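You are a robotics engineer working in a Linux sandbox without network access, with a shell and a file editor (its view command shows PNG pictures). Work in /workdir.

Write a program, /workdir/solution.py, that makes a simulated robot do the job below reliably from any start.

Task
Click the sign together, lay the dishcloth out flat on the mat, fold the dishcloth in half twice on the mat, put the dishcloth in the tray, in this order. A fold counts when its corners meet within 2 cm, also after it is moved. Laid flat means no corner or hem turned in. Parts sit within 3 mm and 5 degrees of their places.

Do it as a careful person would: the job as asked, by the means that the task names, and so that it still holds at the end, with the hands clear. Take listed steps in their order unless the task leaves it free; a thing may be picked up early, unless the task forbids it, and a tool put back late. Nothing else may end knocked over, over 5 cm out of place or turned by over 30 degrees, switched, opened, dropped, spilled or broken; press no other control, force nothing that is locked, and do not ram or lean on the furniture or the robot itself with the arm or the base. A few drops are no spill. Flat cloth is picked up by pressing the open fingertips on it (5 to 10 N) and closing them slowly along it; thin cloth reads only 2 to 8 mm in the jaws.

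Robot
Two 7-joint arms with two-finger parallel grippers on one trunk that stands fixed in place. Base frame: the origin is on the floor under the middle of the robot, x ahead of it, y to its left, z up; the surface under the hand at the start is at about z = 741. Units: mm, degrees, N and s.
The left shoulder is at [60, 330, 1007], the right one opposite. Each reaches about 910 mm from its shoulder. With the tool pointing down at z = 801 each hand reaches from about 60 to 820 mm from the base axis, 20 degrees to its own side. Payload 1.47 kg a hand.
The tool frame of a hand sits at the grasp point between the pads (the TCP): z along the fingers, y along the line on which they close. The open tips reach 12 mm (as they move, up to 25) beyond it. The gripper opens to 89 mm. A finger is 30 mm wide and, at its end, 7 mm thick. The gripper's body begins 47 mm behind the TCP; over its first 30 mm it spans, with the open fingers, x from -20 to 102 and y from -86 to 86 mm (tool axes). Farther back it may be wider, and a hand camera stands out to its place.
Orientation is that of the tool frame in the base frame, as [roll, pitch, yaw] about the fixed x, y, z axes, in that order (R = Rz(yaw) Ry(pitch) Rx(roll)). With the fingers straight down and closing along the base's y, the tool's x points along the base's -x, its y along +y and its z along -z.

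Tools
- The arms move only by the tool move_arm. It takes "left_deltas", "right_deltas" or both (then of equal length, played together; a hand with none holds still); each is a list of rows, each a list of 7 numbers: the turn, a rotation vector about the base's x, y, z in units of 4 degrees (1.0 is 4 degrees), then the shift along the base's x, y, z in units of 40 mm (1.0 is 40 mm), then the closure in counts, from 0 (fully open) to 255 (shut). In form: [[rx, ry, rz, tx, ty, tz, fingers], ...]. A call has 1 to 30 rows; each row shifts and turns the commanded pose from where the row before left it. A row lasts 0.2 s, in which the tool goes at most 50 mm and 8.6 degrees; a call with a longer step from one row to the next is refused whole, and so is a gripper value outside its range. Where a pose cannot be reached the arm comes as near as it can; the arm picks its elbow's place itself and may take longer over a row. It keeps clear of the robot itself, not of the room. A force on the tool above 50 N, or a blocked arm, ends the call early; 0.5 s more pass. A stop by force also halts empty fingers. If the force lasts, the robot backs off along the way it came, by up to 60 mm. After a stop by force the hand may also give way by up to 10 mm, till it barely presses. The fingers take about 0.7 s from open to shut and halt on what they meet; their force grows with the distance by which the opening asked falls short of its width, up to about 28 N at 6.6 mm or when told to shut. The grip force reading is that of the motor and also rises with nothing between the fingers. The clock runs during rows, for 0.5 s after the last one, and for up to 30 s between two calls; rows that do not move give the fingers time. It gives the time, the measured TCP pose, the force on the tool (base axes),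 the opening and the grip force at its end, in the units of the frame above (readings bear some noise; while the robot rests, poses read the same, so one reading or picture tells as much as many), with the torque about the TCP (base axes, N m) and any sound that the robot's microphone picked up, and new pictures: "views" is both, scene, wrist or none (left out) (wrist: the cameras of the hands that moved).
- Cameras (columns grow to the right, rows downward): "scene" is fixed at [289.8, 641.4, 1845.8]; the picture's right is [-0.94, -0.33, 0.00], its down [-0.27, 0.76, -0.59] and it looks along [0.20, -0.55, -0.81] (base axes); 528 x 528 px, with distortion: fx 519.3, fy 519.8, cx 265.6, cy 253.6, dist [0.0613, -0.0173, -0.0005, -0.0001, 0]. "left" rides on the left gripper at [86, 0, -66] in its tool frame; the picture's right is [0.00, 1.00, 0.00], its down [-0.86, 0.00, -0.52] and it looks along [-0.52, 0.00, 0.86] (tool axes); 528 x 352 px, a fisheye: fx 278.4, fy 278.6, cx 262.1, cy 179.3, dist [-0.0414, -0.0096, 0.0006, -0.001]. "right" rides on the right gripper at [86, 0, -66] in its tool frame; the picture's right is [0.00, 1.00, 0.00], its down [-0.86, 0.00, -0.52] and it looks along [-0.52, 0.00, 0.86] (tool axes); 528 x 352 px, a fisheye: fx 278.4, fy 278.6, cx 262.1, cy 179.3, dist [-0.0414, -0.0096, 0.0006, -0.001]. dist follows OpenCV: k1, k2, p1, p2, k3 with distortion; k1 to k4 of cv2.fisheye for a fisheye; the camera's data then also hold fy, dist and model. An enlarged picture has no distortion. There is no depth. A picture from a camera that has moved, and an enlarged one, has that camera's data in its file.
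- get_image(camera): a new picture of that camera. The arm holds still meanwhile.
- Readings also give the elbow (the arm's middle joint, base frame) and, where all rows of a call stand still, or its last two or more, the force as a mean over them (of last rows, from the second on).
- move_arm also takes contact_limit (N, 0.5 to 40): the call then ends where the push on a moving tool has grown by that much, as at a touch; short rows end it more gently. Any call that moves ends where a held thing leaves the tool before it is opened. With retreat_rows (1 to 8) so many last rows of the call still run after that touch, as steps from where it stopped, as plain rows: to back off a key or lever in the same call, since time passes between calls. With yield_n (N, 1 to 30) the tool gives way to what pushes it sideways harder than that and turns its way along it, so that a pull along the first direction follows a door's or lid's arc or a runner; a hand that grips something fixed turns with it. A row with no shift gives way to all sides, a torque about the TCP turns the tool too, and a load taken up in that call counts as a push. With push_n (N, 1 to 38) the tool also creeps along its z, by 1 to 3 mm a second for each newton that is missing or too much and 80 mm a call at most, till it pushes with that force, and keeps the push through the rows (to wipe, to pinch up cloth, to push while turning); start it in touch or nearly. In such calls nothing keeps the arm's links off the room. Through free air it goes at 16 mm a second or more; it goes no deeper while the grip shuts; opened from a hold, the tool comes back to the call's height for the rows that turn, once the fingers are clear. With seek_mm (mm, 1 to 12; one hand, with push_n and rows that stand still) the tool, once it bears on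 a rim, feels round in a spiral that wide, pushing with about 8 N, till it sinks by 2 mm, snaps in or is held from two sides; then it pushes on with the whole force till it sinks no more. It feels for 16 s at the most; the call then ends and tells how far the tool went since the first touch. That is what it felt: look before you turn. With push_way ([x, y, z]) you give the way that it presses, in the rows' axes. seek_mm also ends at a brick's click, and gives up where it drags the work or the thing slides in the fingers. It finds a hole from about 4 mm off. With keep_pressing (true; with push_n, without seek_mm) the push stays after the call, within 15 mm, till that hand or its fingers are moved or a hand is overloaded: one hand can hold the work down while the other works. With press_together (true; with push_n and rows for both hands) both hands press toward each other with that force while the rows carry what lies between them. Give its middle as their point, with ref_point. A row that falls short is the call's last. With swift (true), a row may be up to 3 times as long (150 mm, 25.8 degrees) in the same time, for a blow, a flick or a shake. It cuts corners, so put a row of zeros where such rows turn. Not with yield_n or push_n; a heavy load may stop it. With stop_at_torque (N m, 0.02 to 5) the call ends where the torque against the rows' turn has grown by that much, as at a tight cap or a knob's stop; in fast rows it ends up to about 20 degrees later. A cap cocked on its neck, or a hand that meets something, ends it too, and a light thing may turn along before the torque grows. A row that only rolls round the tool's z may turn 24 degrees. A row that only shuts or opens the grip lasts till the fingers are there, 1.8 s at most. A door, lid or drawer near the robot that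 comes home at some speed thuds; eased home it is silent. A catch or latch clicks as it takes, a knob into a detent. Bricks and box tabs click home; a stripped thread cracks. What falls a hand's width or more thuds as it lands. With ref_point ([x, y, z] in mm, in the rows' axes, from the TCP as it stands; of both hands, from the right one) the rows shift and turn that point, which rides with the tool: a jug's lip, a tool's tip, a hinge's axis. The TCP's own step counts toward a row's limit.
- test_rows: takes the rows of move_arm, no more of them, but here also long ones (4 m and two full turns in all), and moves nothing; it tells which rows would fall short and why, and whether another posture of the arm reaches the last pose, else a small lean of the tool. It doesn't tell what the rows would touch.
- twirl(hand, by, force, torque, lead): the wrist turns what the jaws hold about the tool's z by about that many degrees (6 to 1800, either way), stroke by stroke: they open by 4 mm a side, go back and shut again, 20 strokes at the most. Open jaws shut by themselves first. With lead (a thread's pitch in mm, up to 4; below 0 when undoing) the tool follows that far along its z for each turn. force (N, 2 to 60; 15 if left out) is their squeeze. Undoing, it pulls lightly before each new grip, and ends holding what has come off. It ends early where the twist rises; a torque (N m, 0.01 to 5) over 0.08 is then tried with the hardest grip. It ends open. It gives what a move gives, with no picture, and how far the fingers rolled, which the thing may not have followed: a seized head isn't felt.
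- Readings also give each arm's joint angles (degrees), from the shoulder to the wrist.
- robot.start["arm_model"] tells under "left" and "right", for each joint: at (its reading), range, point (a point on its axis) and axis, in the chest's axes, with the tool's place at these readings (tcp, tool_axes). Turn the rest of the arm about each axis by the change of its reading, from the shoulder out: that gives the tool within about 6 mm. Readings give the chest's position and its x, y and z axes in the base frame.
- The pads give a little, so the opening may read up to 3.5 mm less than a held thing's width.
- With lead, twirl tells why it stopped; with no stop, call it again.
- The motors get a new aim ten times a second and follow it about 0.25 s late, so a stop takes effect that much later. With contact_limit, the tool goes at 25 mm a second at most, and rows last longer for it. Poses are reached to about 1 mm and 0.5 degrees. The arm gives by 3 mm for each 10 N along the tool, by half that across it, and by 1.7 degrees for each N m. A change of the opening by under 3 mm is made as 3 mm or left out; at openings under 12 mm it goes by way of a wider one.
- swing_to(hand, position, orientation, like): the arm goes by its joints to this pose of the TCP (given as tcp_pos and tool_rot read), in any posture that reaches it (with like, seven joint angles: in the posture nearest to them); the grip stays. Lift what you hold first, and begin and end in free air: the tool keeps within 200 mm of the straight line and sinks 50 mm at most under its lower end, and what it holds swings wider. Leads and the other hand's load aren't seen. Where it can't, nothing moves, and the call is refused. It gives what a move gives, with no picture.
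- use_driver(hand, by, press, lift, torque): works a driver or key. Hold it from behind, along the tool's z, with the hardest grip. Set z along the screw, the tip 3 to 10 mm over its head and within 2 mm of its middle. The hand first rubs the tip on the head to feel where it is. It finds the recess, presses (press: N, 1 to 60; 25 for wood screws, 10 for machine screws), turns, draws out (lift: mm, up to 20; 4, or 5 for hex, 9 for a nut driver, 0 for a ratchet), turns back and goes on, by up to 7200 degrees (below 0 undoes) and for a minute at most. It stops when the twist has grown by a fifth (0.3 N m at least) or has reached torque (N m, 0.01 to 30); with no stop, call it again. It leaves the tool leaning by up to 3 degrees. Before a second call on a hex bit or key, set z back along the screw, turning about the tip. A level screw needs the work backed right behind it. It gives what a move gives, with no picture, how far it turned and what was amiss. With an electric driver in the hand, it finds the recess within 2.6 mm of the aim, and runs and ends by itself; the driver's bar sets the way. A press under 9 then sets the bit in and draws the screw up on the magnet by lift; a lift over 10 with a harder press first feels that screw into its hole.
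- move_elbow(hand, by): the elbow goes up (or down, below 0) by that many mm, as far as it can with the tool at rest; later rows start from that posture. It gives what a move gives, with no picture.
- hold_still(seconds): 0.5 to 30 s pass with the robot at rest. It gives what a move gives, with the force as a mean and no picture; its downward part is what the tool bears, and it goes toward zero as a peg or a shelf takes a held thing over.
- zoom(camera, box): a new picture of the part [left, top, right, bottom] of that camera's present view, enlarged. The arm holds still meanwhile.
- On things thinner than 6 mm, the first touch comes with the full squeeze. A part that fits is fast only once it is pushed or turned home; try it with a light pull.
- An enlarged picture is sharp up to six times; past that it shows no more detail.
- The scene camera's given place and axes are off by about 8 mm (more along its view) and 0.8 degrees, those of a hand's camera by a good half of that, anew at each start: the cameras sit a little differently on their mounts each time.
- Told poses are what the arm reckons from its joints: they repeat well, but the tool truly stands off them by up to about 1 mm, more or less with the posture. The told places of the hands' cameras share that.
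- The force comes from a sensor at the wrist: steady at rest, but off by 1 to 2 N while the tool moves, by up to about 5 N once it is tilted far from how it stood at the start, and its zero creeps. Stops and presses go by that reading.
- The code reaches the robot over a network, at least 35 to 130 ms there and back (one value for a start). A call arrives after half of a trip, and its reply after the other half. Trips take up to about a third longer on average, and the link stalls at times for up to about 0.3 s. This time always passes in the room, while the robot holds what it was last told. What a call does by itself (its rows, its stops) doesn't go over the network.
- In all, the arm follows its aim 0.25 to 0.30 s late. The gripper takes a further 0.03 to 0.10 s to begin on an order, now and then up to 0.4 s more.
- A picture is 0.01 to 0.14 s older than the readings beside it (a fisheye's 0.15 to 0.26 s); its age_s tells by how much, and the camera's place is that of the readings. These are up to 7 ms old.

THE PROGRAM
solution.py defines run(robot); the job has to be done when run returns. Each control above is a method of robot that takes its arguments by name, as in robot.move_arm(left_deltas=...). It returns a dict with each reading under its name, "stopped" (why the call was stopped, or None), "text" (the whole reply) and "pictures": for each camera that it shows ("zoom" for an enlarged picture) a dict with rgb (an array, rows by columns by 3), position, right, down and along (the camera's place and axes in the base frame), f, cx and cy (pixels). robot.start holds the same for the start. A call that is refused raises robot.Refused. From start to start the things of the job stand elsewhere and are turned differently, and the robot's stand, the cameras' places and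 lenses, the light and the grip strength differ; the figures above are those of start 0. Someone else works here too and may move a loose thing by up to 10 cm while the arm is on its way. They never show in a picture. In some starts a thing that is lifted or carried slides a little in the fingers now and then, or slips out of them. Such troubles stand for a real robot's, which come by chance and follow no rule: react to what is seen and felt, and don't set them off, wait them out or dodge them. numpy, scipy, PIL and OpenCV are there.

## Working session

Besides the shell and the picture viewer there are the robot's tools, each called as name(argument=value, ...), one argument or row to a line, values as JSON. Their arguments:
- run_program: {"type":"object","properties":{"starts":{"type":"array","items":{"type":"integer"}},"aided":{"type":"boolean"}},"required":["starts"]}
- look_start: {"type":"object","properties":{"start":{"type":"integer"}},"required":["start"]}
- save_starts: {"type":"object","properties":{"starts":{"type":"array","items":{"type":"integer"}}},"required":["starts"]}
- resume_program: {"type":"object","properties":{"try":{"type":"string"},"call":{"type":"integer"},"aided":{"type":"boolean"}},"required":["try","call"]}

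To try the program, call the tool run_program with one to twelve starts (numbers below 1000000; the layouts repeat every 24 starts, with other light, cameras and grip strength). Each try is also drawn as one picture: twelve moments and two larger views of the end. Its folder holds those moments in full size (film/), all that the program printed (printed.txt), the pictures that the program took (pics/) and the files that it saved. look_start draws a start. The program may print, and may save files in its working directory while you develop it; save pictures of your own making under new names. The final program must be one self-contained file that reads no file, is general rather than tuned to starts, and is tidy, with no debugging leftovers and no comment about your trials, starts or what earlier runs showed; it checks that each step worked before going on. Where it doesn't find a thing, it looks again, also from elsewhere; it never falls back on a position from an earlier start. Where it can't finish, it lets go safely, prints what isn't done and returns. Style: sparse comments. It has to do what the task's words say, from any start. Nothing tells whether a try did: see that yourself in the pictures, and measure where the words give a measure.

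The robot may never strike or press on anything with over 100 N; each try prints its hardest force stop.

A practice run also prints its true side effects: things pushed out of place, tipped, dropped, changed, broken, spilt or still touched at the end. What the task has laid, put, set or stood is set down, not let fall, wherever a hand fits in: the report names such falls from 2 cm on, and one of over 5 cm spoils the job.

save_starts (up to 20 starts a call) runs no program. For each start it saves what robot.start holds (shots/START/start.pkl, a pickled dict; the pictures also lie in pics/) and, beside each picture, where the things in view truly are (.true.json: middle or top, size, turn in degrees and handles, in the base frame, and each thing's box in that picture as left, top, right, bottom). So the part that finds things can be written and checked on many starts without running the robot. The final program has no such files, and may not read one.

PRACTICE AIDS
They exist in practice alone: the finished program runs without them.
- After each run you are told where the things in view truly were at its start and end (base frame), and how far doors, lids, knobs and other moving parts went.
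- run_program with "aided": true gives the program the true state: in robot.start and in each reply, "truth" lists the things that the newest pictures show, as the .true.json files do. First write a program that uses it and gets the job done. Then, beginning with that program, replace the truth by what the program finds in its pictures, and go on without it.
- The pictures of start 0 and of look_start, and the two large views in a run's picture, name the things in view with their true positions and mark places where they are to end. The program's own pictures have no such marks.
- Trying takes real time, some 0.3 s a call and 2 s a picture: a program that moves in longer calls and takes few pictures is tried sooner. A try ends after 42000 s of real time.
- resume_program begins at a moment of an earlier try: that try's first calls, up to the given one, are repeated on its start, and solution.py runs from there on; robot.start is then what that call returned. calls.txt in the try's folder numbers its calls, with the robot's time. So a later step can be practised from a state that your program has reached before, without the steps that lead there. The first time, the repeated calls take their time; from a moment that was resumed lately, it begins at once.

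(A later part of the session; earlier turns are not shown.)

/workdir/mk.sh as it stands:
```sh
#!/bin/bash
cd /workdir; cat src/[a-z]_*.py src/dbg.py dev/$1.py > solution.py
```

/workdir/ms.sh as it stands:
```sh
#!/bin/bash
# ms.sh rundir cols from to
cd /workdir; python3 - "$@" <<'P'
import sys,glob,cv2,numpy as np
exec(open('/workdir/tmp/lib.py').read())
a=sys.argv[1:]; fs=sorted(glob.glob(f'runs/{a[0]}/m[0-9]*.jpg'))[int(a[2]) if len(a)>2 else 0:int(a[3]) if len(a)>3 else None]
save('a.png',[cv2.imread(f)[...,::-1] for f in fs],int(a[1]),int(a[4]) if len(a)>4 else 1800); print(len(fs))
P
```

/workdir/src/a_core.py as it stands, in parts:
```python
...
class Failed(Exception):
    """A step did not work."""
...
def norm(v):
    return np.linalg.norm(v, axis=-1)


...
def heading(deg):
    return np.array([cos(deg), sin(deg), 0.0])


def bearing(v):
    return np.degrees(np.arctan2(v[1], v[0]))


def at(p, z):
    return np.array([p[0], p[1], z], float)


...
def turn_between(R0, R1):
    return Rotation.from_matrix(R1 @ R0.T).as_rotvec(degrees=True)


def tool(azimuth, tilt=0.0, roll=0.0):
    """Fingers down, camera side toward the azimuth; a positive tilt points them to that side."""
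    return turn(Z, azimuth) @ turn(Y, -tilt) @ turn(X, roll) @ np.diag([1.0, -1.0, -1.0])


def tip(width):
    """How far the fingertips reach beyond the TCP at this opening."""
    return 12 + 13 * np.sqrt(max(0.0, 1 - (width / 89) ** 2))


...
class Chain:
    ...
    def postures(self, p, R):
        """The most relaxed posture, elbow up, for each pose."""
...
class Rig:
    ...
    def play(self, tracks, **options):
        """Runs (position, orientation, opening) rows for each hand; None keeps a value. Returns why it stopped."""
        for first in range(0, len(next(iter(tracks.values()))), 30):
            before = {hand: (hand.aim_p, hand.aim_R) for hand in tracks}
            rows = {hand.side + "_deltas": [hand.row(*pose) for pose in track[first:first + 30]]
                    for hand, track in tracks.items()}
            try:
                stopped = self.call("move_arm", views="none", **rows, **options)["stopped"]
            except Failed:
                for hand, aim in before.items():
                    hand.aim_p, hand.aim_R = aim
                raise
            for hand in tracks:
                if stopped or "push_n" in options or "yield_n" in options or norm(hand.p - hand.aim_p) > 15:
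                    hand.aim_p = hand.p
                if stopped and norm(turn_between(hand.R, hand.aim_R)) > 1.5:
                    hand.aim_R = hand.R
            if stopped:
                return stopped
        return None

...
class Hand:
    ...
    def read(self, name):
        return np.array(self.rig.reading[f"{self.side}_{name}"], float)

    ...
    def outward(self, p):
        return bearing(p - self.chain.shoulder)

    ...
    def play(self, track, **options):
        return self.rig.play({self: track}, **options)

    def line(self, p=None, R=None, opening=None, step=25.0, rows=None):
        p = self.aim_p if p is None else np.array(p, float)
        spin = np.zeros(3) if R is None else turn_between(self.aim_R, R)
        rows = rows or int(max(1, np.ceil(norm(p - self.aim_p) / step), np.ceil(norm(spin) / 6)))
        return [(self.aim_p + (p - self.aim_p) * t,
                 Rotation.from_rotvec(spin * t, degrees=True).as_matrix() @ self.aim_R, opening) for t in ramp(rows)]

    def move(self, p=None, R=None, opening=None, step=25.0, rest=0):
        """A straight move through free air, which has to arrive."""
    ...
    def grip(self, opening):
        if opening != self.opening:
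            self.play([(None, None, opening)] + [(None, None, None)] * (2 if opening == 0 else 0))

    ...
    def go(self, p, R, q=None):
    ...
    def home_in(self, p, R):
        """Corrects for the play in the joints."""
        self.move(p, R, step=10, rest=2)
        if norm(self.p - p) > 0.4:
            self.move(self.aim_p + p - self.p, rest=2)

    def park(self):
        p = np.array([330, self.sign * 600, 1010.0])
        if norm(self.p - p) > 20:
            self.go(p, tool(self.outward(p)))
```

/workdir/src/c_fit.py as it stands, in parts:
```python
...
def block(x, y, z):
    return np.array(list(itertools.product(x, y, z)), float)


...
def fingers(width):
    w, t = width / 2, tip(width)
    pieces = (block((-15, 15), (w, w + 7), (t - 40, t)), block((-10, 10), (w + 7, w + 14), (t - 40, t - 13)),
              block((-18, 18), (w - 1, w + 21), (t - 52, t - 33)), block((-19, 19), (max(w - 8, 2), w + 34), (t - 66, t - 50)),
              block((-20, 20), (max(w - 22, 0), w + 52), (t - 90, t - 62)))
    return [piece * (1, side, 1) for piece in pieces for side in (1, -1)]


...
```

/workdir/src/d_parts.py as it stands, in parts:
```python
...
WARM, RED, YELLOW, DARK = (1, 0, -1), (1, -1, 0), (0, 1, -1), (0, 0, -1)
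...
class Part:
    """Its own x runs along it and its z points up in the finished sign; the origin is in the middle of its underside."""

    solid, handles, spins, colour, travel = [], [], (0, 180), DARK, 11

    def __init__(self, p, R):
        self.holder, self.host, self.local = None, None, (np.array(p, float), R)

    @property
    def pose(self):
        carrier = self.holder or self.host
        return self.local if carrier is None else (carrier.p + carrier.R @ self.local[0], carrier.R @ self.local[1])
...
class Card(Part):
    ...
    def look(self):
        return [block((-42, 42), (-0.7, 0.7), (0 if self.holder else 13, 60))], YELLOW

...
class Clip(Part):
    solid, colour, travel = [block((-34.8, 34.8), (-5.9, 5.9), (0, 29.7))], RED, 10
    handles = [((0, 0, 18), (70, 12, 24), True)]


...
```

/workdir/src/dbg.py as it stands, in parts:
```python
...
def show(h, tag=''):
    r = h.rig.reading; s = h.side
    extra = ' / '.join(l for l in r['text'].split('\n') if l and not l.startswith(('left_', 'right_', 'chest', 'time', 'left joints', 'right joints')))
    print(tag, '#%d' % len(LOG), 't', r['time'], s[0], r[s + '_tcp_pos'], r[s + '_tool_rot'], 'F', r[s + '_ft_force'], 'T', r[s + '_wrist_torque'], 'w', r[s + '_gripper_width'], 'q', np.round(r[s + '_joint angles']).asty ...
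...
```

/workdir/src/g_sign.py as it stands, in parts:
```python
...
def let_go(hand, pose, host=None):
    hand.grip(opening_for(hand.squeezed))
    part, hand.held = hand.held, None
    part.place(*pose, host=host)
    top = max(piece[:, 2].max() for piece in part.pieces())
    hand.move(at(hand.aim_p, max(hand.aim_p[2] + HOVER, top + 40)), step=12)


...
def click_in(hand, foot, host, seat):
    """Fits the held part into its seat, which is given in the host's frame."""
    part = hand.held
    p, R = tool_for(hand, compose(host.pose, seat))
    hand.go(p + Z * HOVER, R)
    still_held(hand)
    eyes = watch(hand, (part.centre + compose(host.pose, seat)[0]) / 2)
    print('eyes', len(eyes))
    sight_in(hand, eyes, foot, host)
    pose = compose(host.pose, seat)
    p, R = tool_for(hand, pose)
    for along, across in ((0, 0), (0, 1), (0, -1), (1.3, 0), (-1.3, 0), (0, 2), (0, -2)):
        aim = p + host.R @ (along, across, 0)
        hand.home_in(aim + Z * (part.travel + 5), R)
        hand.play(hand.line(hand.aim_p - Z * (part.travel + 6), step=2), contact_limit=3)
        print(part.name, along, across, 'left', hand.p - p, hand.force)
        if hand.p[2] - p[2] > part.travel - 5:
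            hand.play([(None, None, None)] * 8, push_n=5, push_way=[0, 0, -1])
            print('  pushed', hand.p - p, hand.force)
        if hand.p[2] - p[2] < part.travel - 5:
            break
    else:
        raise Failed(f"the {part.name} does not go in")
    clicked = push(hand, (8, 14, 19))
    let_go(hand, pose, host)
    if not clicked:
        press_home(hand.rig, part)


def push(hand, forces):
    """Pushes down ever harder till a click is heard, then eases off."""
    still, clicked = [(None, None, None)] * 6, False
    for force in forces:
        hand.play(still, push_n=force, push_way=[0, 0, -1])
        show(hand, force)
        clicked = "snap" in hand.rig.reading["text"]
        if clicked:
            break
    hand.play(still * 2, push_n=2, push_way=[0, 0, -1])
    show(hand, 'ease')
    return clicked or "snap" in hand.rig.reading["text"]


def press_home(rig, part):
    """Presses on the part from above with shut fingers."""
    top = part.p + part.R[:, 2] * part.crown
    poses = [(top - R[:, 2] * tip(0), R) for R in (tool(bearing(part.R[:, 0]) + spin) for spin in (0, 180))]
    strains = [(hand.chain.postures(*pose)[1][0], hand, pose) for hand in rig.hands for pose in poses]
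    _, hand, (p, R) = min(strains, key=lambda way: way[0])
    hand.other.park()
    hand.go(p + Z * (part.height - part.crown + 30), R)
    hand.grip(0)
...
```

run_program(
  starts=[103],
  aided=true,
)

```text
start 103: the program crashed; ended at 494 s after 327 calls; force stops 0; side effects: price header is still touched; picture: runs/057_start103/film.png
truly, at the start (base frame, mm): card frame middle [712.0, -244.0, 768.0], turned 175.0 degrees; offer card middle [581.0, 219.0, 778.0], turned -60.0 degrees; header clip middle [592.0, 334.0, 755.0], turned -137.0 degrees; sign post middle [651.0, -147.0, 749.0], turned -98.0 degrees; sign post middle [597.0, -94.0, 749.0], turned 95.0 degrees; dishcloth middle [361.0, 337.0, 739.0], its own corners [[212.0, 542.0, 741.0], [173.0, 276.0, 679.0], [502.0, 141.0, 742.0], [592.0, 407.0, 741.0]], 100% lying open; mat top [390.0, -50.0, 741.0], turned -90.0 degrees; show tray top [499.0, -434.0, 744.0], turned -95.0 degrees; card block middle [579.0, 218.0, 750.0], turned -60.0 degrees; sign foot middle [615.0, 50.0, 752.0], turned -90.0 degrees; tray middle [499.0, -434.0, 771.0], turned -95.0 degrees; leaflet middle [812.0, 90.0, 873.0], turned -90.0 degrees
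truly, at the end (base frame, mm): card frame middle [615.0, 50.0, 843.0], turned -90.0 degrees; offer card middle [615.0, 51.0, 860.0], turned -90.0 degrees; header clip middle [615.0, 52.0, 903.0], turned 90.0 degrees; sign post middle [615.0, 18.0, 791.0], turned -148.0 degrees; sign post middle [615.0, 82.0, 790.0], turned 73.0 degrees; dishcloth middle [361.0, 337.0, 739.0], its own corners [[212.0, 542.0, 741.0], [173.0, 276.0, 679.0], [502.0, 141.0, 742.0], [592.0, 407.0, 741.0]], 100% lying open; mat top [390.0, -50.0, 741.0], turned -90.0 degrees; show tray top [499.0, -434.0, 744.0], turned -95.0 degrees; sign foot middle [615.0, 50.0, 752.0], turned -90.0 degrees; leaflet middle [812.0, 90.0, 873.0], turned -90.0 degrees; card block middle [579.0, 218.0, 750.0], turned -60.0 degrees
q [25, 33, 2, 83, 0, 64, -62] 
press left [ 0.42  0.97 -1.68]
15 #255 t 393.5 l [617.4, 51.4, 914.7] [-179.1, -0.4, -89.3] F [1.1, 1.6, 14.3] T [-0.05, 0.17, 0.01] w 0.0 q [25, 32, 2, 82, -1, 65, -62] 
26 #256 t 395.3 l [619.0, 51.0, 914.1] [-178.5, -0.5, -89.0] F [-2.0, 3.2, 26.6] T [0.05, 0.14, 0.17] w 0.0 q [25, 32, 2, 83, -2, 64, -62] 
38 #257 t 397.1 l [621.2, 50.3, 913.7] [-177.9, -0.5, -88.7] F [-3.0, 4.6, 37.3] T [0.22, 0.2, 0.29] w 0.0 q [25, 32, 2, 83, -2, 64, -61] 
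38 #258 t 398.9 l [621.5, 50.2, 913.7] [-177.8, -0.5, -88.7] F [-2.3, 4.0, 37.8] T [0.3, 0.17, 0.3] w 0.0 q [25, 32, 2, 83, -2, 63, -61] 
ease #259 t 402.0 l [613.8, 51.4, 915.1] [-179.9, -0.1, -89.4] F [1.1, -0.2, 2.2] T [-0.02, 0.18, 0.0] w 0.0 q [25, 32, 3, 82, -2, 66, -62] 
  T offer card [([615.0, 51.0, 861.0], -90.0, 1, [830.0, 892.0])]
  meas #267 clip sup 0.66 [592.3 333.9 755. ] d [ 0.3 -0.1 -0. ] [-0.   0.  -0.2]
PLAN #267 clip left True
  meas #271 clip sup 0.92 [592.9 333.4 755. ] d [ 0.7 -0.5  0. ] [ 0.  -0.   0.1]
width 12.1
eyes 2
  meas #287 clip sup 0.62 [613.9  51.6 946.6] d [-0.8  0.3  0.4] [-0.3 -0.1 -0.2]
  meas #289 foot sup 0.55 [615.4  50.9 753. ] d [ 0.7  0.4 -0.2] [-0.   0.  -0.8]
  meas #291 card sup 0.73 [614.2  51.3 860.7] d [-0.9  0.3 -1. ] [-0.1  0.5  0.4]
clip 0 0 left [0.68 0.12 8.23] [ 0.8 -0.4  0.8]
  pushed [0.78 0.02 7.93] [0.7 0.  4.8]
clip 0 1 left [1.68 0.32 7.33] [0.9 0.1 0.6]
  pushed [2.08 0.12 6.93] [0.8 0.1 5.3]
clip 0 -1 left [-0.92  0.42  7.13] [ 0.9 -0.1  0.5]
  pushed [-0.82  0.32  6.83] [1.1 0.  5. ]
clip 1.3 0 left [ 0.38 -1.08  7.13] [1.  0.5 0.4]
  pushed [ 0.78 -1.38  6.93] [0.9 0.2 4.9]
clip -1.3 0 left [0.28 0.62 7.03] [ 1.1 -0.1  0.5]
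  pushed [0.28 0.52 6.73] [1.2 0.  4.9]
clip 0 2 left [2.48 0.12 7.13] [0.7 0.2 0.4]
  pushed [ 2.18 -0.18  6.83] [1.1 0.7 4.7]
clip 0 -2 left [-0.82 -0.48  8.43] [1.3 0.1 0.4]
  pushed [-0.92 -0.58  8.23] [1.  0.1 4.8]
Traceback (most recent call last):
  File "solution.py", line 1105, in run
    if final: click_in(hand,foot,host,(np.array(seat,float),host.R.T@pose[1]))
              ~~~~~~~~^^^^^^^^^^^^^^^^^^^^^^^^^^^^^^^^^^^^^^^^^^^^^^^^^^^^^^^^
  File "solution.py", line 993, in click_in
    raise Failed(f"the {part.name} does not go in")
<run_path>.Failed: the clip does not go in
```

```bash
cd /workdir; sed -n 3,200p runs/057_start103/printed.txt | cut -c1-200 | sed 's/ q \[[^]]*\]//' | head -66; rm -f tmp/a.png && ./ms.sh 057_start103 5 20 40 1900
```

```text
  meas #69 post sup 0.83 [ 650.4 -147.1  749.1] d [-0.6 -0.1  0.1] [ 0.  -0.   0.6]
PLAN #69 post right True
  meas #73 post sup 0.82 [ 650.4 -147.1  749.2] d [-0.  -0.   0.1] [ 0. -0. -0.]
width 18.0
eyes 2
  meas #87 post sup 0.96 [615.7  18.2 839. ] d [ 0.8  0.6 -0.7] [ 0.2 -0.2  0. ]
  meas #89 foot sup 0.86 [615.8  50.6 752.9] d [0.9 0.5 0.4] [-0.   0.   0.6]
post 0 0 left [-0.17  0.13  0.13] [-0.2 -1.   1.8]
8 #92 t 137.4 r [597.5, 7.9, 795.2] [180.0, -70.7, 30.2] F [-1.9, -2.1, 8.0] T [-0.01, 0.04, -0.01] w 18.0 
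14 #93 t 139.2 r [599.1, 8.6, 794.5] [-180.0, -71.3, 30.1] F [-1.9, -1.8, 13.7] T [0.06, -0.1, -0.06] w 18.0 
19 #94 t 141.1 r [600.3, 9.2, 792.3] [-180.0, -71.8, 30.1] F [0.2, -0.9, 16.6] T [0.09, -0.14, -0.02] w 18.0 
ease #95 t 144.1 r [598.6, 8.7, 792.7] [-180.0, -70.4, 30.1] F [3.1, 1.0, 1.8] T [0.01, 0.03, -0.02] w 18.0 
press left [0.02 0.42 0.35]
15 #105 t 163.5 r [618.6, 20.7, 850.3] [-179.9, -1.0, 30.2] F [-0.4, -0.5, 14.0] T [-0.07, 0.0, -0.01] w 0.0 
26 #106 t 165.3 r [622.4, 22.0, 849.7] [-180.0, -1.8, 30.1] F [0.0, -1.5, 25.5] T [-0.08, 0.06, -0.02] w 0.0 
38 #107 t 167.1 r [623.5, 22.9, 849.9] [-179.9, -2.2, 30.1] F [-3.0, -2.5, 37.3] T [-0.18, 0.22, -0.06] w 0.0 
38 #108 t 168.9 r [623.9, 23.4, 849.9] [-179.9, -2.3, 30.1] F [-2.0, -2.0, 38.0] T [-0.16, 0.2, -0.05] w 0.0 
ease #109 t 172.0 r [616.0, 18.8, 850.6] [-179.8, -0.2, 30.2] F [0.0, -0.1, 2.8] T [0.0, -0.01, -0.01] w 0.0 
  T sign post [([614.0, 18.0, 791.0], -150.0, 0, [755.0, 826.0]), ([597.0, -94.0, 749.0], 95.0, 90, [740.0, 758.0])]
  meas #115 post sup 0.93 [595.9 -93.8 749.1] d [-1.1  0.2  0.1] [ 0.  -0.  -0.2]
PLAN #115 post left True
  meas #123 post sup 0.62 [596.2 -94.3 749.1] d [ 0.4 -0.5  0.1] [0.  0.  0.3]
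width 18.0
eyes 2
  meas #138 post sup 0.72 [616.2  83.9 839. ] d [ 0.8  1.2 -1. ] [ 0.4 -0.   0. ]
  meas #140 foot sup 0.67 [615.3  49.5 752.4] d [-0.5 -1.  -0.6] [ 0.  -0.  -0.9]
post 0 0 left [0.11 0.26 0.97] [0.3 0.4 0.8]
8 #144 t 221.8 l [622.5, 100.6, 798.9] [179.5, 55.7, 69.2] F [-2.4, 1.9, 7.5] T [-0.1, 0.23, -0.11] w 18.0 
14 #145 t 223.7 l [622.9, 100.6, 798.5] [179.5, 55.9, 69.1] F [-5.1, 3.3, 14.0] T [-0.16, 0.36, -0.13] w 18.0 
19 #146 t 225.5 l [622.3, 100.4, 797.6] [179.3, 56.0, 68.7] F [-7.7, 4.8, 19.7] T [-0.2, 0.4, -0.23] w 18.0 heard: snap
ease #147 t 228.7 l [622.1, 100.4, 797.7] [179.4, 55.6, 69.2] F [0.5, 0.2, 0.0] T [-0.19, 0.06, -0.03] w 18.0 
  T sign post [([614.0, 18.0, 791.0], -150.0, 0, [755.0, 826.0]), ([615.0, 82.0, 790.0], 70.0, 0, [754.0, 825.0])]
  meas #158 frame sup 0.69 [ 711.8 -243.9  767.7] d [-0.2  0.1 -0.1] [ 0.  0. -0.]
PLAN #158 frame right True
  meas #162 frame sup 0.82 [ 712.  -244.   767.6] d [ 0.2 -0.1 -0.1] [ 0. -0.  0.]
width 20.1
eyes 2
  meas #180 frame sup 0.56 [615.1  50.7 889.9] d [-0.2  1.  -1.2] [ 1.1  0.  -0.1]
  meas #182 foot sup 0.67 [614.9  50.2 753.2] d [-0.4  0.7  0.8] [ 0.  -0.   0.5]
frame 0 0 left [-0.62  0.16 -1.48] [-0.3  0.2 -0.7]
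8 #186 t 281.6 r [615.6, 50.5, 840.0] [179.9, 0.9, 90.2] F [-2.7, -0.8, 7.2] T [0.01, 0.07, 0.06] w 20.1 
14 #187 t 283.4 r [615.7, 50.7, 839.9] [179.9, 0.9, 90.3] F [-6.0, -3.1, 13.9] T [-0.05, 0.18, 0.11] w 20.1 
19 #188 t 285.2 r [615.7, 50.7, 839.9] [179.9, 0.8, 90.3] F [-8.3, -5.0, 18.2] T [-0.06, 0.26, 0.15] w 20.1 
ease #189 t 288.2 r [614.6, 49.3, 840.3] [-179.9, 1.1, 89.9] F [1.1, 2.2, 1.4] T [0.06, -0.04, -0.04] w 20.1 
press left [ 0.1  -0.21 -1.39]
15 #200 t 306.2 r [617.2, 50.8, 854.9] [179.4, 0.3, 89.9] F [-3.0, -2.7, 14.9] T [-0.32, 0.05, 0.01] w 0.0 
26 #201 t 308.1 r [617.6, 50.8, 854.8] [179.4, 0.2, 90.0] F [-8.2, -6.6, 25.6] T [-0.44, 0.21, 0.05] w 0.0 
38 #202 t 309.9 r [619.1, 50.9, 854.6] [179.1, 0.0, 90.2] F [-11.3, -9.2, 37.5] T [-0.52, 0.33, 0.12] w 0.0 
38 #203 t 311.7 r [620.0, 51.2, 855.1] [179.0, 0.0, 90.2] F [-10.6, -9.4, 37.4] T [-0.52, 0.29, 0.14] w 0.0 
ease #204 t 314.7 r [615.3, 50.3, 855.1] [180.0, 0.2, 90.0] F [-0.1, -0.2, 1.6] T [0.02, -0.03, 0.0] w 0.0 
  T card frame [([615.0, 50.0, 843.0], -90.0, 1, [814.0, 872.0])]
  meas #212 card sup 0.98 [581.7 217.8 778. ] d [ 0.7 -1.2 -0. ] [ 0.2 -0.4  0.6]
PLAN #212 card left True
  meas #216 card sup 0.91 [580.2 218.9 778. ] d [-1.4  1.1 -0. ] [ 0.3 -0.5 -0.5]
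width 1.5
eyes 2
  meas #233 card sup 0.87 [614.8  49.9 910.9] d [-0.4 -1.1 -0.8] [ 0.5 -0.4 -0.6]
  meas #235 foot sup 0.49 [614.7  50.6 753.2] d [-0.2  0.4  0. ] [ 0.  -0.   0.8]
  meas #237 frame sup 0.60 [614.3  50.6 842.6] d [-0.3  0.   0.2] [-0.4  0.2 -0.4]
card 0 0 left [-0.05  0.06 -1.36] [1.3 0.1 0.6]
8 #241 t 369.0 l [615.6, 52.7, 895.2] [179.7, -1.0, -88.9] F [0.4, 0.7, 7.9] T [0.03, 0.24, -0.01] w 1.5 
14 #242 t 370.8 l [616.4, 52.3, 895.1] [179.9, -0.9, -88.8] F [-0.8, 2.3, 14.1] T [0.1, 0.33, 0.01] w 1.5 
19 #243 t 372.6 l [616.9, 52.0, 895.1] [-180.0, -0.9, -88.8] F [-2.0, 2.5, 18.8] T [0.18, 0.38, 0.02] w 1.5 
ease #244 t 375.7 l [614.8, 52.1, 895.1] [179.4, -0.9, -88.9] F [1.1, 0.3, 2.1] T [-0.07, 0.13, 0.0] w 1.5 
press left [ 0.42  0.97 -1.68]
15 #255 t 393.5 l [617.4, 51.4, 914.7] [-179.1, -0.4, -89.3] F [1.1, 1.6, 14.3] T [-0.05, 0.17, 0.01] w 0.0 
14
```

View /workdir/tmp/a.png

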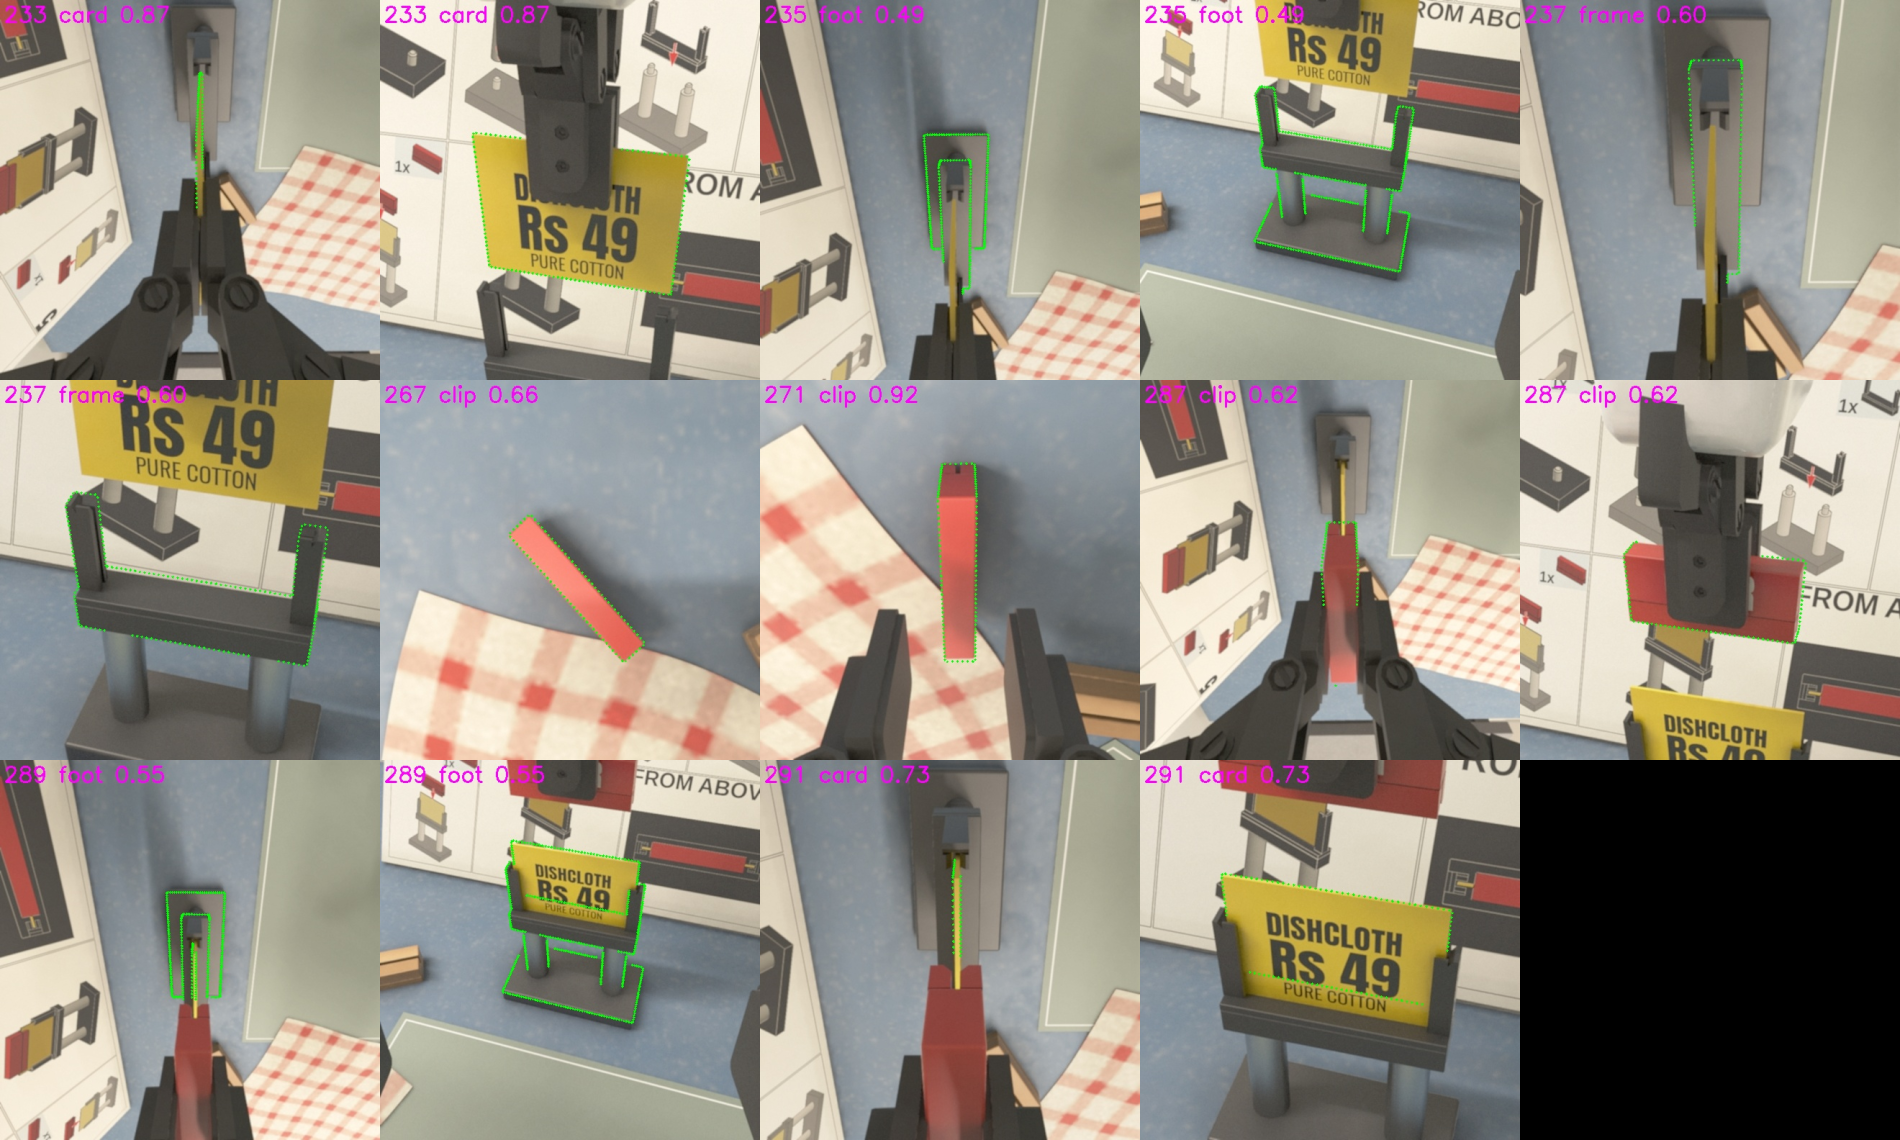

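```bash
cd /workdir && python3 - <<'E'
s=open('src/a_core.py').read()
s=s.replace(''' or "yield_n" in options or norm(hand.p - hand.aim_p) > 15:''',''':''')
open('src/a_core.py','w').write(s)
s=open('src/g_sign.py').read()
old=s[s.index("    for along, across in ((0, 0)"):]
new='''    for along, across in ((0, 0), (0, 1), (0, -1), (1.3, 0), (-1.3, 0), (0, 2), (0, -2)):
        hand.home_in(p + host.R @ (along, across, 0) + Z * (part.travel + 5), R)
        zero = hand.force
        hand.play(hand.line(hand.aim_p - Z * (part.travel + 6), step=2), contact_limit=3)
        print(part.name, along, across, 'left', hand.p - p, hand.force)
        if hand.p[2] > p[2] + part.resists:
            bear_down(hand, zero, 6, p[2])
            print('  pushed', hand.p - p, hand.force)
        if hand.p[2] < p[2] + part.resists:
            break
    else:
        raise Failed(f"the {part.name} does not go in")
    clicked = bear_down(hand, zero, 33, p[2] - 4)
    let_go(hand, pose, host)
    if not clicked:
        press_home(hand.rig, part)


def bear_down(hand, zero, limit, lowest):
    """Pushes straight down, step by step, till a click is heard; then eases off.

    Under load the arm gives outward and pitches, which would jam the part; each step takes that back.
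    """
    p, R, aim_R, clicked = hand.p, hand.R, hand.aim_R, False
    way = -Z - 0.3 * heading(hand.outward(p))
    for _ in range(22):
        load = hand.force - zero
        if clicked or load[2] > limit or hand.p[2] < lowest:
            break
        sideways = at(0.3 * load + (0 if hand.held else p - hand.p), 0)
        if hand.play([(hand.aim_p + 2.5 * way + sideways, R @ hand.R.T @ hand.aim_R, None), (None, None, None)]):
            break
        print('     ', (hand.p - p).round(1), (hand.force - zero).round(1), turn_between(R, hand.R).round(1), (hand.aim_p-hand.p).round(1), hand.rig.reading['text'].split('\\n')[-1][:60] if 'heard' in hand.rig.reading['text'] else '')
        clicked = "snap" in hand.rig.reading["text"]
    hand.play(hand.line(hand.p, aim_R, rows=4))
    show(hand, 'ease')
    return clicked


def press_home(rig, part):
    """Presses on the part from above with shut fingers."""
    top = part.p + part.R[:, 2] * part.crown
    poses = [(top - R[:, 2] * tip(0), R) for R in (tool(bearing(part.R[:, 0]) + spin) for spin in (0, 180))]
    strains = [(hand.chain.postures(*pose)[1][0], hand, pose) for hand in rig.hands for pose in poses]
    _, hand, (p, R) = min(strains, key=lambda way: way[0])
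    hand.other.park()
    hand.go(p + Z * (part.height - part.crown + 30), R)
    hand.grip(0)
    hand.home_in(p + Z * 14, R)
    zero = hand.force
    hand.play(hand.line(hand.aim_p - Z * 17, step=3), contact_limit=3)
    print('press left', hand.p - p)
    clicked = bear_down(hand, zero, 41, p[2] - 5)
    hand.move(p + Z * (part.height - part.crown + 30))
    return clicked
'''
s=s.replace(old,new)
open('src/g_sign.py','w').write(s)
s=open('src/d_parts.py').read()
s=s.replace("solid, handles, spins, colour, travel = [], [], (0, 180), DARK, 11","solid, handles, spins, colour, travel, resists = [], [], (0, 180), DARK, 11, 6")
s=s.replace("solid, colour, travel = [block((-34.8, 34.8), (-5.9, 5.9), (0, 29.7))], RED, 10","solid, colour, travel, resists = [block((-34.8, 34.8), (-5.9, 5.9), (0, 29.7))], RED, 10, 9.5")
s=s.replace("(0 if self.holder else 13, 60)","(0 if self.holder or self.host else 13, 60)")
open('src/d_parts.py','w').write(s)
E
./mk.sh e39
```

```text
(no output)
```

run_program(
  starts=[103],
  aided=true,
)

```text
start 103: the program ran to its end; ended at 544 s after 409 calls; force stops 0; side effects: none; picture: runs/058_start103/film.png
truly, at the start (base frame, mm): card frame middle [712.0, -244.0, 768.0], turned 175.0 degrees; offer card middle [581.0, 219.0, 778.0], turned -60.0 degrees; header clip middle [592.0, 334.0, 755.0], turned -137.0 degrees; sign post middle [651.0, -147.0, 749.0], turned -98.0 degrees; sign post middle [597.0, -94.0, 749.0], turned 95.0 degrees; dishcloth middle [361.0, 337.0, 739.0], its own corners [[212.0, 542.0, 741.0], [173.0, 276.0, 679.0], [502.0, 141.0, 742.0], [592.0, 407.0, 741.0]], 100% lying open; mat top [390.0, -50.0, 741.0], turned -90.0 degrees; show tray top [499.0, -434.0, 744.0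], turned -95.0 degrees; card block middle [579.0, 218.0, 750.0], turned -60.0 degrees; sign foot middle [615.0, 50.0, 752.0], turned -90.0 degrees; tray middle [499.0, -434.0, 771.0], turned -95.0 degrees; leaflet middle [812.0, 90.0, 873.0], turned -90.0 degrees
truly, at the end (base frame, mm): card frame middle [614.0, 49.0, 842.0], turned -89.0 degrees; offer card middle [614.0, 50.0, 860.0], turned -89.0 degrees; header clip middle [613.0, 51.0, 895.0], turned 91.0 degrees; sign post middle [615.0, 18.0, 790.0], turned -152.0 degrees; sign post middle [614.0, 82.0, 790.0], turned 70.0 degrees; dishcloth middle [361.0, 337.0, 739.0], its own corners [[212.0, 542.0, 741.0], [173.0, 276.0, 679.0], [502.0, 141.0, 742.0], [592.0, 407.0, 741.0]], 100% lying open; mat top [390.0, -50.0, 741.0], turned -90.0 degrees; show tray top [499.0, -434.0, 744.0], turned -95.0 degrees; tray middle [499.0, -434.0, 771.0], turned -95.0 degrees
8  1.  -6.4] 
      [-1.2  0.2 -1.7] [-0.3  0.2 10.8] [-0.3 -0.2 -0. ] [-1.4  1.1 -8.3] 
      [-2.   0.5 -2.1] [ 0.2 -0.2 12.7] [-0.1 -0.  -0.1] [ -1.4   1.2 -10.4] 
      [-1.9  0.5 -3.1] [-0.5 -0.4 14.9] [-0.1 -0.  -0.1] [ -2.1   1.5 -11.9] 
      [-2.4  0.5 -4. ] [ 0.7 -0.8 16.4] [-0.2 -0.2 -0.1] [ -2.4   1.7 -13.5] 
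      [-2.7  0.6 -6.4] [ 0.9 -0.7 16.4] [ 0.1 -0.3 -0. ] [ -2.6   1.7 -13.6] 
      [-2.6  0.8 -7.6] [ 0.5 -0.5 17.7] [-0.1 -0.1 -0.1] [ -3.1   1.6 -14.9] 
      [-2.7  0.8 -7.8] [ 0.   0.6 19.9] [-0.3 -0.2 -0. ] [ -3.5   1.8 -17.2] 
      [-2.5  0.6 -7.9] [ 0.2  0.3 23.4] [-0.3  0.2 -0.1] [ -4.4   2.5 -19.6] 
      [-2.3  0.7 -7.6] [ 0.2  1.1 26.9] [ 0.  -0.5  0.4] [ -5.2   2.9 -22.4] 
      [-2.6  0.7 -7.6] [ 0.1 -0.1 29.3] [ 0.  -0.5  0.2] [ -5.5   3.5 -24.9] 
      [-2.5  0.6 -8.1] [ 0.2  0.3 32.2] [-0.   0.1 -0.1] [ -6.2   3.9 -26.9] 
      [-2.5  0.7 -8.1] [-0.1  0.  35.3] [ 0.  -0.1 -0.3] [ -6.8   4.3 -29.4] 
ease #373 t 503.8 l [612.3, 48.8, 913.5] [179.6, 0.5, -89.4] F [1.2, 0.1, 1.7] T [-0.1, 0.13, -0.01] w 12.1 q [24, 32, 4, 81, -3, 67, -61] stops so far: 1
press left [ 1.    0.56 -0.99]
      [-1.  -0.1 -0.1] [ 0.2 -0.2  2.8] [ 0.  -0.2  0. ] [ 0.4  0.5 -2.4] 
      [-0.1  0.1 -0.3] [-0.1  0.   6.5] [-0.1 -0.4  0. ] [-0.1  0.6 -4.7] 
      [ 0.   0.  -0.4] [0.  0.4 8.5] [-0.1 -0.1  0. ] [-0.8  1.  -7.1] 
      [ 0.1  0.1 -0.5] [-0.4  0.2 12.1] [-0.2 -0.3  0. ] [-1.6  1.3 -9.5] 
      [-0.4  0.  -0.6] [ 0.3 -0.1 14.1] [-0.1 -0.2  0. ] [ -2.    1.7 -11.9] 
      [-0.6  0.1 -0.7] [ 0.3 -0.1 16.5] [-0.1 -0.  -0. ] [ -2.    1.9 -14.3] 
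      [ 0.3  0.1 -0.8] [-0.2  0.2 20.4] [-0.1 -0.2  0. ] [ -2.8   2.2 -16.7] 
      [-0.4  0.1 -0.8] [-0.2  0.4 22.7] [0. 0. 0.] [ -3.2   2.5 -19.2] 
      [ 0.2  0.1 -0.8] [ 0.   0.4 26. ] [-0.1 -0.1  0. ] [ -4.1   2.8 -21.7] 
      [-0.1  0.1 -0.9] [ 0.3 -0.3 27.8] [-0.1 -0.3  0. ] [ -4.7   3.2 -24.1] 
      [-0.1  0.  -0.9] [-0.1  0.5 31.3] [ 0.  -0.4  0. ] [ -5.1   3.4 -26.6] 
      [-0.3  0.  -0.9] [-0.1  0.2 33.6] [ 0.  -0.1  0. ] [ -5.5   3.9 -29.1] 
      [-0.1  0.1 -1. ] [-0.1 -0.6 36.9] [-0.1 -0.1  0. ] [ -6.1   4.2 -31.5] 
      [ 0.1  0.2 -1. ] [ 0.   0.  39.6] [-0.2 -0.2  0. ] [ -6.9   4.2 -34. ] 
      [ 0.3  0.  -1. ] [-0.7  1.1 43.4] [ 0.  -0.2  0. ] [ -7.9   4.5 -36.5] 
ease #400 t 538.1 l [614.6, 50.1, 934.7] [180.0, 0.0, -89.3] F [0.9, 0.2, 2.1] T [-0.04, 0.2, 0.0] w 0.0 q [23, 32, 5, 79, -3, 69, -61] stops so far: 1
  T header clip [([613.0, 51.0, 895.0], 91.0, 2, [880.0, 910.0])]
```

```bash
cd /workdir; grep -v '^      ' runs/058_start103/printed.txt | cut -c1-170 | sed 's/ q \[[^]]*\]//' | grep -v meas; grep -B3 heard runs/058_start103/printed.txt | cut -c1-140; grep -A8 "^clip 0 0" runs/058_start103/printed.txt
```

```text
[0.91, 3.55, 3.28, -0.04, 0.37, -0.09] [615.25  49.86 740.  ]
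[0.79, 3.38, 1.89, 0.16, -0.85, -0.16] [614.82  50.21 740.  ]
PLAN #69 post right True
width 18.0
eyes 2
post 0 0 left [0.07 0.05 0.15] [-0.6 -0.7  1.6]
ease #100 t 144.4 r [597.6, 7.8, 791.1] [179.8, -70.2, 30.7] F [-0.4, -0.8, 3.4] T [-0.03, 0.08, -0.02] w 18.0 
press left [0.54 0.51 0.09]
ease #120 t 173.4 r [616.3, 18.2, 849.4] [179.9, 0.0, 30.4] F [-1.1, 0.3, 1.0] T [0.0, 0.01, -0.01] w 0.0 
  T sign post [([615.0, 18.0, 790.0], -152.0, 0, [754.0, 825.0]), ([597.0, -94.0, 749.0], 95.0, 90, [740.0, 758.0])]
PLAN #126 post left True
width 18.0
eyes 2
post 0 0 left [ 0.24 -0.53  8.02] [ 0.3  0.6 -0.3]
ease #160 t 231.3 l [621.7, 101.5, 798.5] [-179.5, 55.6, 70.3] F [0.7, -0.3, 0.7] T [-0.04, 0.05, -0.04] w 18.0 
  pushed [-0.96 -0.23  0.72] [ 0.7 -0.3  0.7]
ease #165 t 236.8 l [622.1, 101.7, 797.4] [-179.8, 55.7, 70.0] F [0.8, -0.2, 0.3] T [-0.07, 0.06, -0.05] w 18.0 
  T sign post [([615.0, 18.0, 790.0], -152.0, 0, [754.0, 825.0]), ([615.0, 82.0, 790.0], 70.0, 0, [754.0, 825.0])]
PLAN #176 frame right True
width 20.1
eyes 2
frame 0 0 left [ 0.14 -0.14  5.81] [-1.2  0.2  0.2]
ease #220 t 306.5 r [614.0, 49.6, 840.4] [-179.7, 1.1, 90.6] F [0.2, 0.9, -0.5] T [0.03, -0.08, -0.02] w 20.1 
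press left [ 0.08  0.4  -2.45]
ease #247 t 342.5 r [615.5, 51.3, 854.5] [179.6, -0.1, 90.6] F [0.7, 0.3, 3.0] T [0.04, -0.06, 0.01] w 0.0 stops so far: 1
  T card frame [([614.0, 49.0, 842.0], -89.0, 0, [814.0, 870.0])]
PLAN #255 card left True
width 1.5
eyes 2
card 0 0 left [-0.1  -0.33 -1.37] [1.1 0.1 0.9]
ease #295 t 405.9 l [613.2, 49.4, 893.3] [179.8, -0.1, -89.0] F [1.7, 0.5, 2.0] T [0.02, 0.17, -0.02] w 1.5 stops so far: 1
press left [ 0.72 -0.07 -2.44]
ease #322 t 439.6 l [613.9, 49.6, 914.5] [-179.9, -0.1, -89.5] F [1.0, 0.3, 3.0] T [0.06, 0.17, 0.0] w 0.0 stops so far: 1
  T offer card [([614.0, 49.0, 860.0], -90.0, 0, [830.0, 890.0])]
PLAN #330 clip left True
width 12.1
eyes 2
clip 0 0 left [ 0.77 -0.28  6.84] [1.3 0.2 0.7]
ease #373 t 503.8 l [612.3, 48.8, 913.5] [179.6, 0.5, -89.4] F [1.2, 0.1, 1.7] T [-0.1, 0.13, -0.01] w 12.1 stops so far: 1
press left [ 1.    0.56 -0.99]
ease #400 t 538.1 l [614.6, 50.1, 934.7] [180.0, 0.0, -89.3] F [0.9, 0.2, 2.1] T [-0.04, 0.2, 0.0] w 0.0 stops so far: 1
  T header clip [([613.0, 51.0, 895.0], 91.0, 2, [880.0, 910.0])]
      [-0.1  0.2 -0.4] [ 0.1 -0.2 16.9] [ 0.3 -0.1 -0.1] [ -3.6  -1.8 -14.6] 
      [-0.1  0.1 -0.4] [ 0.1  0.4 19.7] [-0.3 -0.2  0.4] [ -4.1  -2.4 -17.1] 
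      [ 0.4 -0.1 -0.5] [ 0.1 -0.6 22.5] [ 0.3 -0.3 -0.2] [ -5.1  -2.5 -19.5] 
      [-0.1 -0.4 -1.3] [ 1.6  1.7 23.1] [-0.  -0.  -0.2] [ -5.6  -2.7 -21.2] heard: snap
--
      [-0.1  0.1 -0.2] [-0.6  0.7  6.1] [-0.4 -0.3 -0. ] [-0.7  0.4 -2.6] 
      [ 0.1 -0.1 -0.3] [-0.1  0.4  8.4] [-0.4 -0.3 -0. ] [-1.7  1.1 -5. ] 
      [ 0.5 -0.3 -0.2] [-0.3  0.2 12.8] [ 0.1  0.2 -0.1] [-2.9  1.7 -7.6] 
      [ 0.4  0.2 -1.1] [ 0.8 -0.2 13.9] [-0.  -0.1 -0. ] [-3.5  1.5 -9.2] heard: snap
clip 0 0 left [ 0.77 -0.28  6.84] [1.3 0.2 0.7]
      [-0.5  0.  -0.1] [ 0.2 -0.4  4. ] [-0.1 -0.2 -0.1] [-0.1  0.4 -2.4] 
      [-0.8 -0.1 -0.9] [-0.2  0.1  6.1] [ 0.2 -0.3  0.5] [-0.4  0.7 -4.1] 
      [-1.1  0.  -1.1] [-0.2 -0.2  8.8] [0.2 0.  0. ] [-0.8  1.  -6.4] 
      [-1.2  0.2 -1.7] [-0.3  0.2 10.8] [-0.3 -0.2 -0. ] [-1.4  1.1 -8.3] 
      [-2.   0.5 -2.1] [ 0.2 -0.2 12.7] [-0.1 -0.  -0.1] [ -1.4   1.2 -10.4] 
      [-1.9  0.5 -3.1] [-0.5 -0.4 14.9] [-0.1 -0.  -0.1] [ -2.1   1.5 -11.9] 
      [-2.4  0.5 -4. ] [ 0.7 -0.8 16.4] [-0.2 -0.2 -0.1] [ -2.4   1.7 -13.5] 
      [-2.7  0.6 -6.4] [ 0.9 -0.7 16.4] [ 0.1 -0.3 -0. ] [ -2.6   1.7 -13.6] 
```

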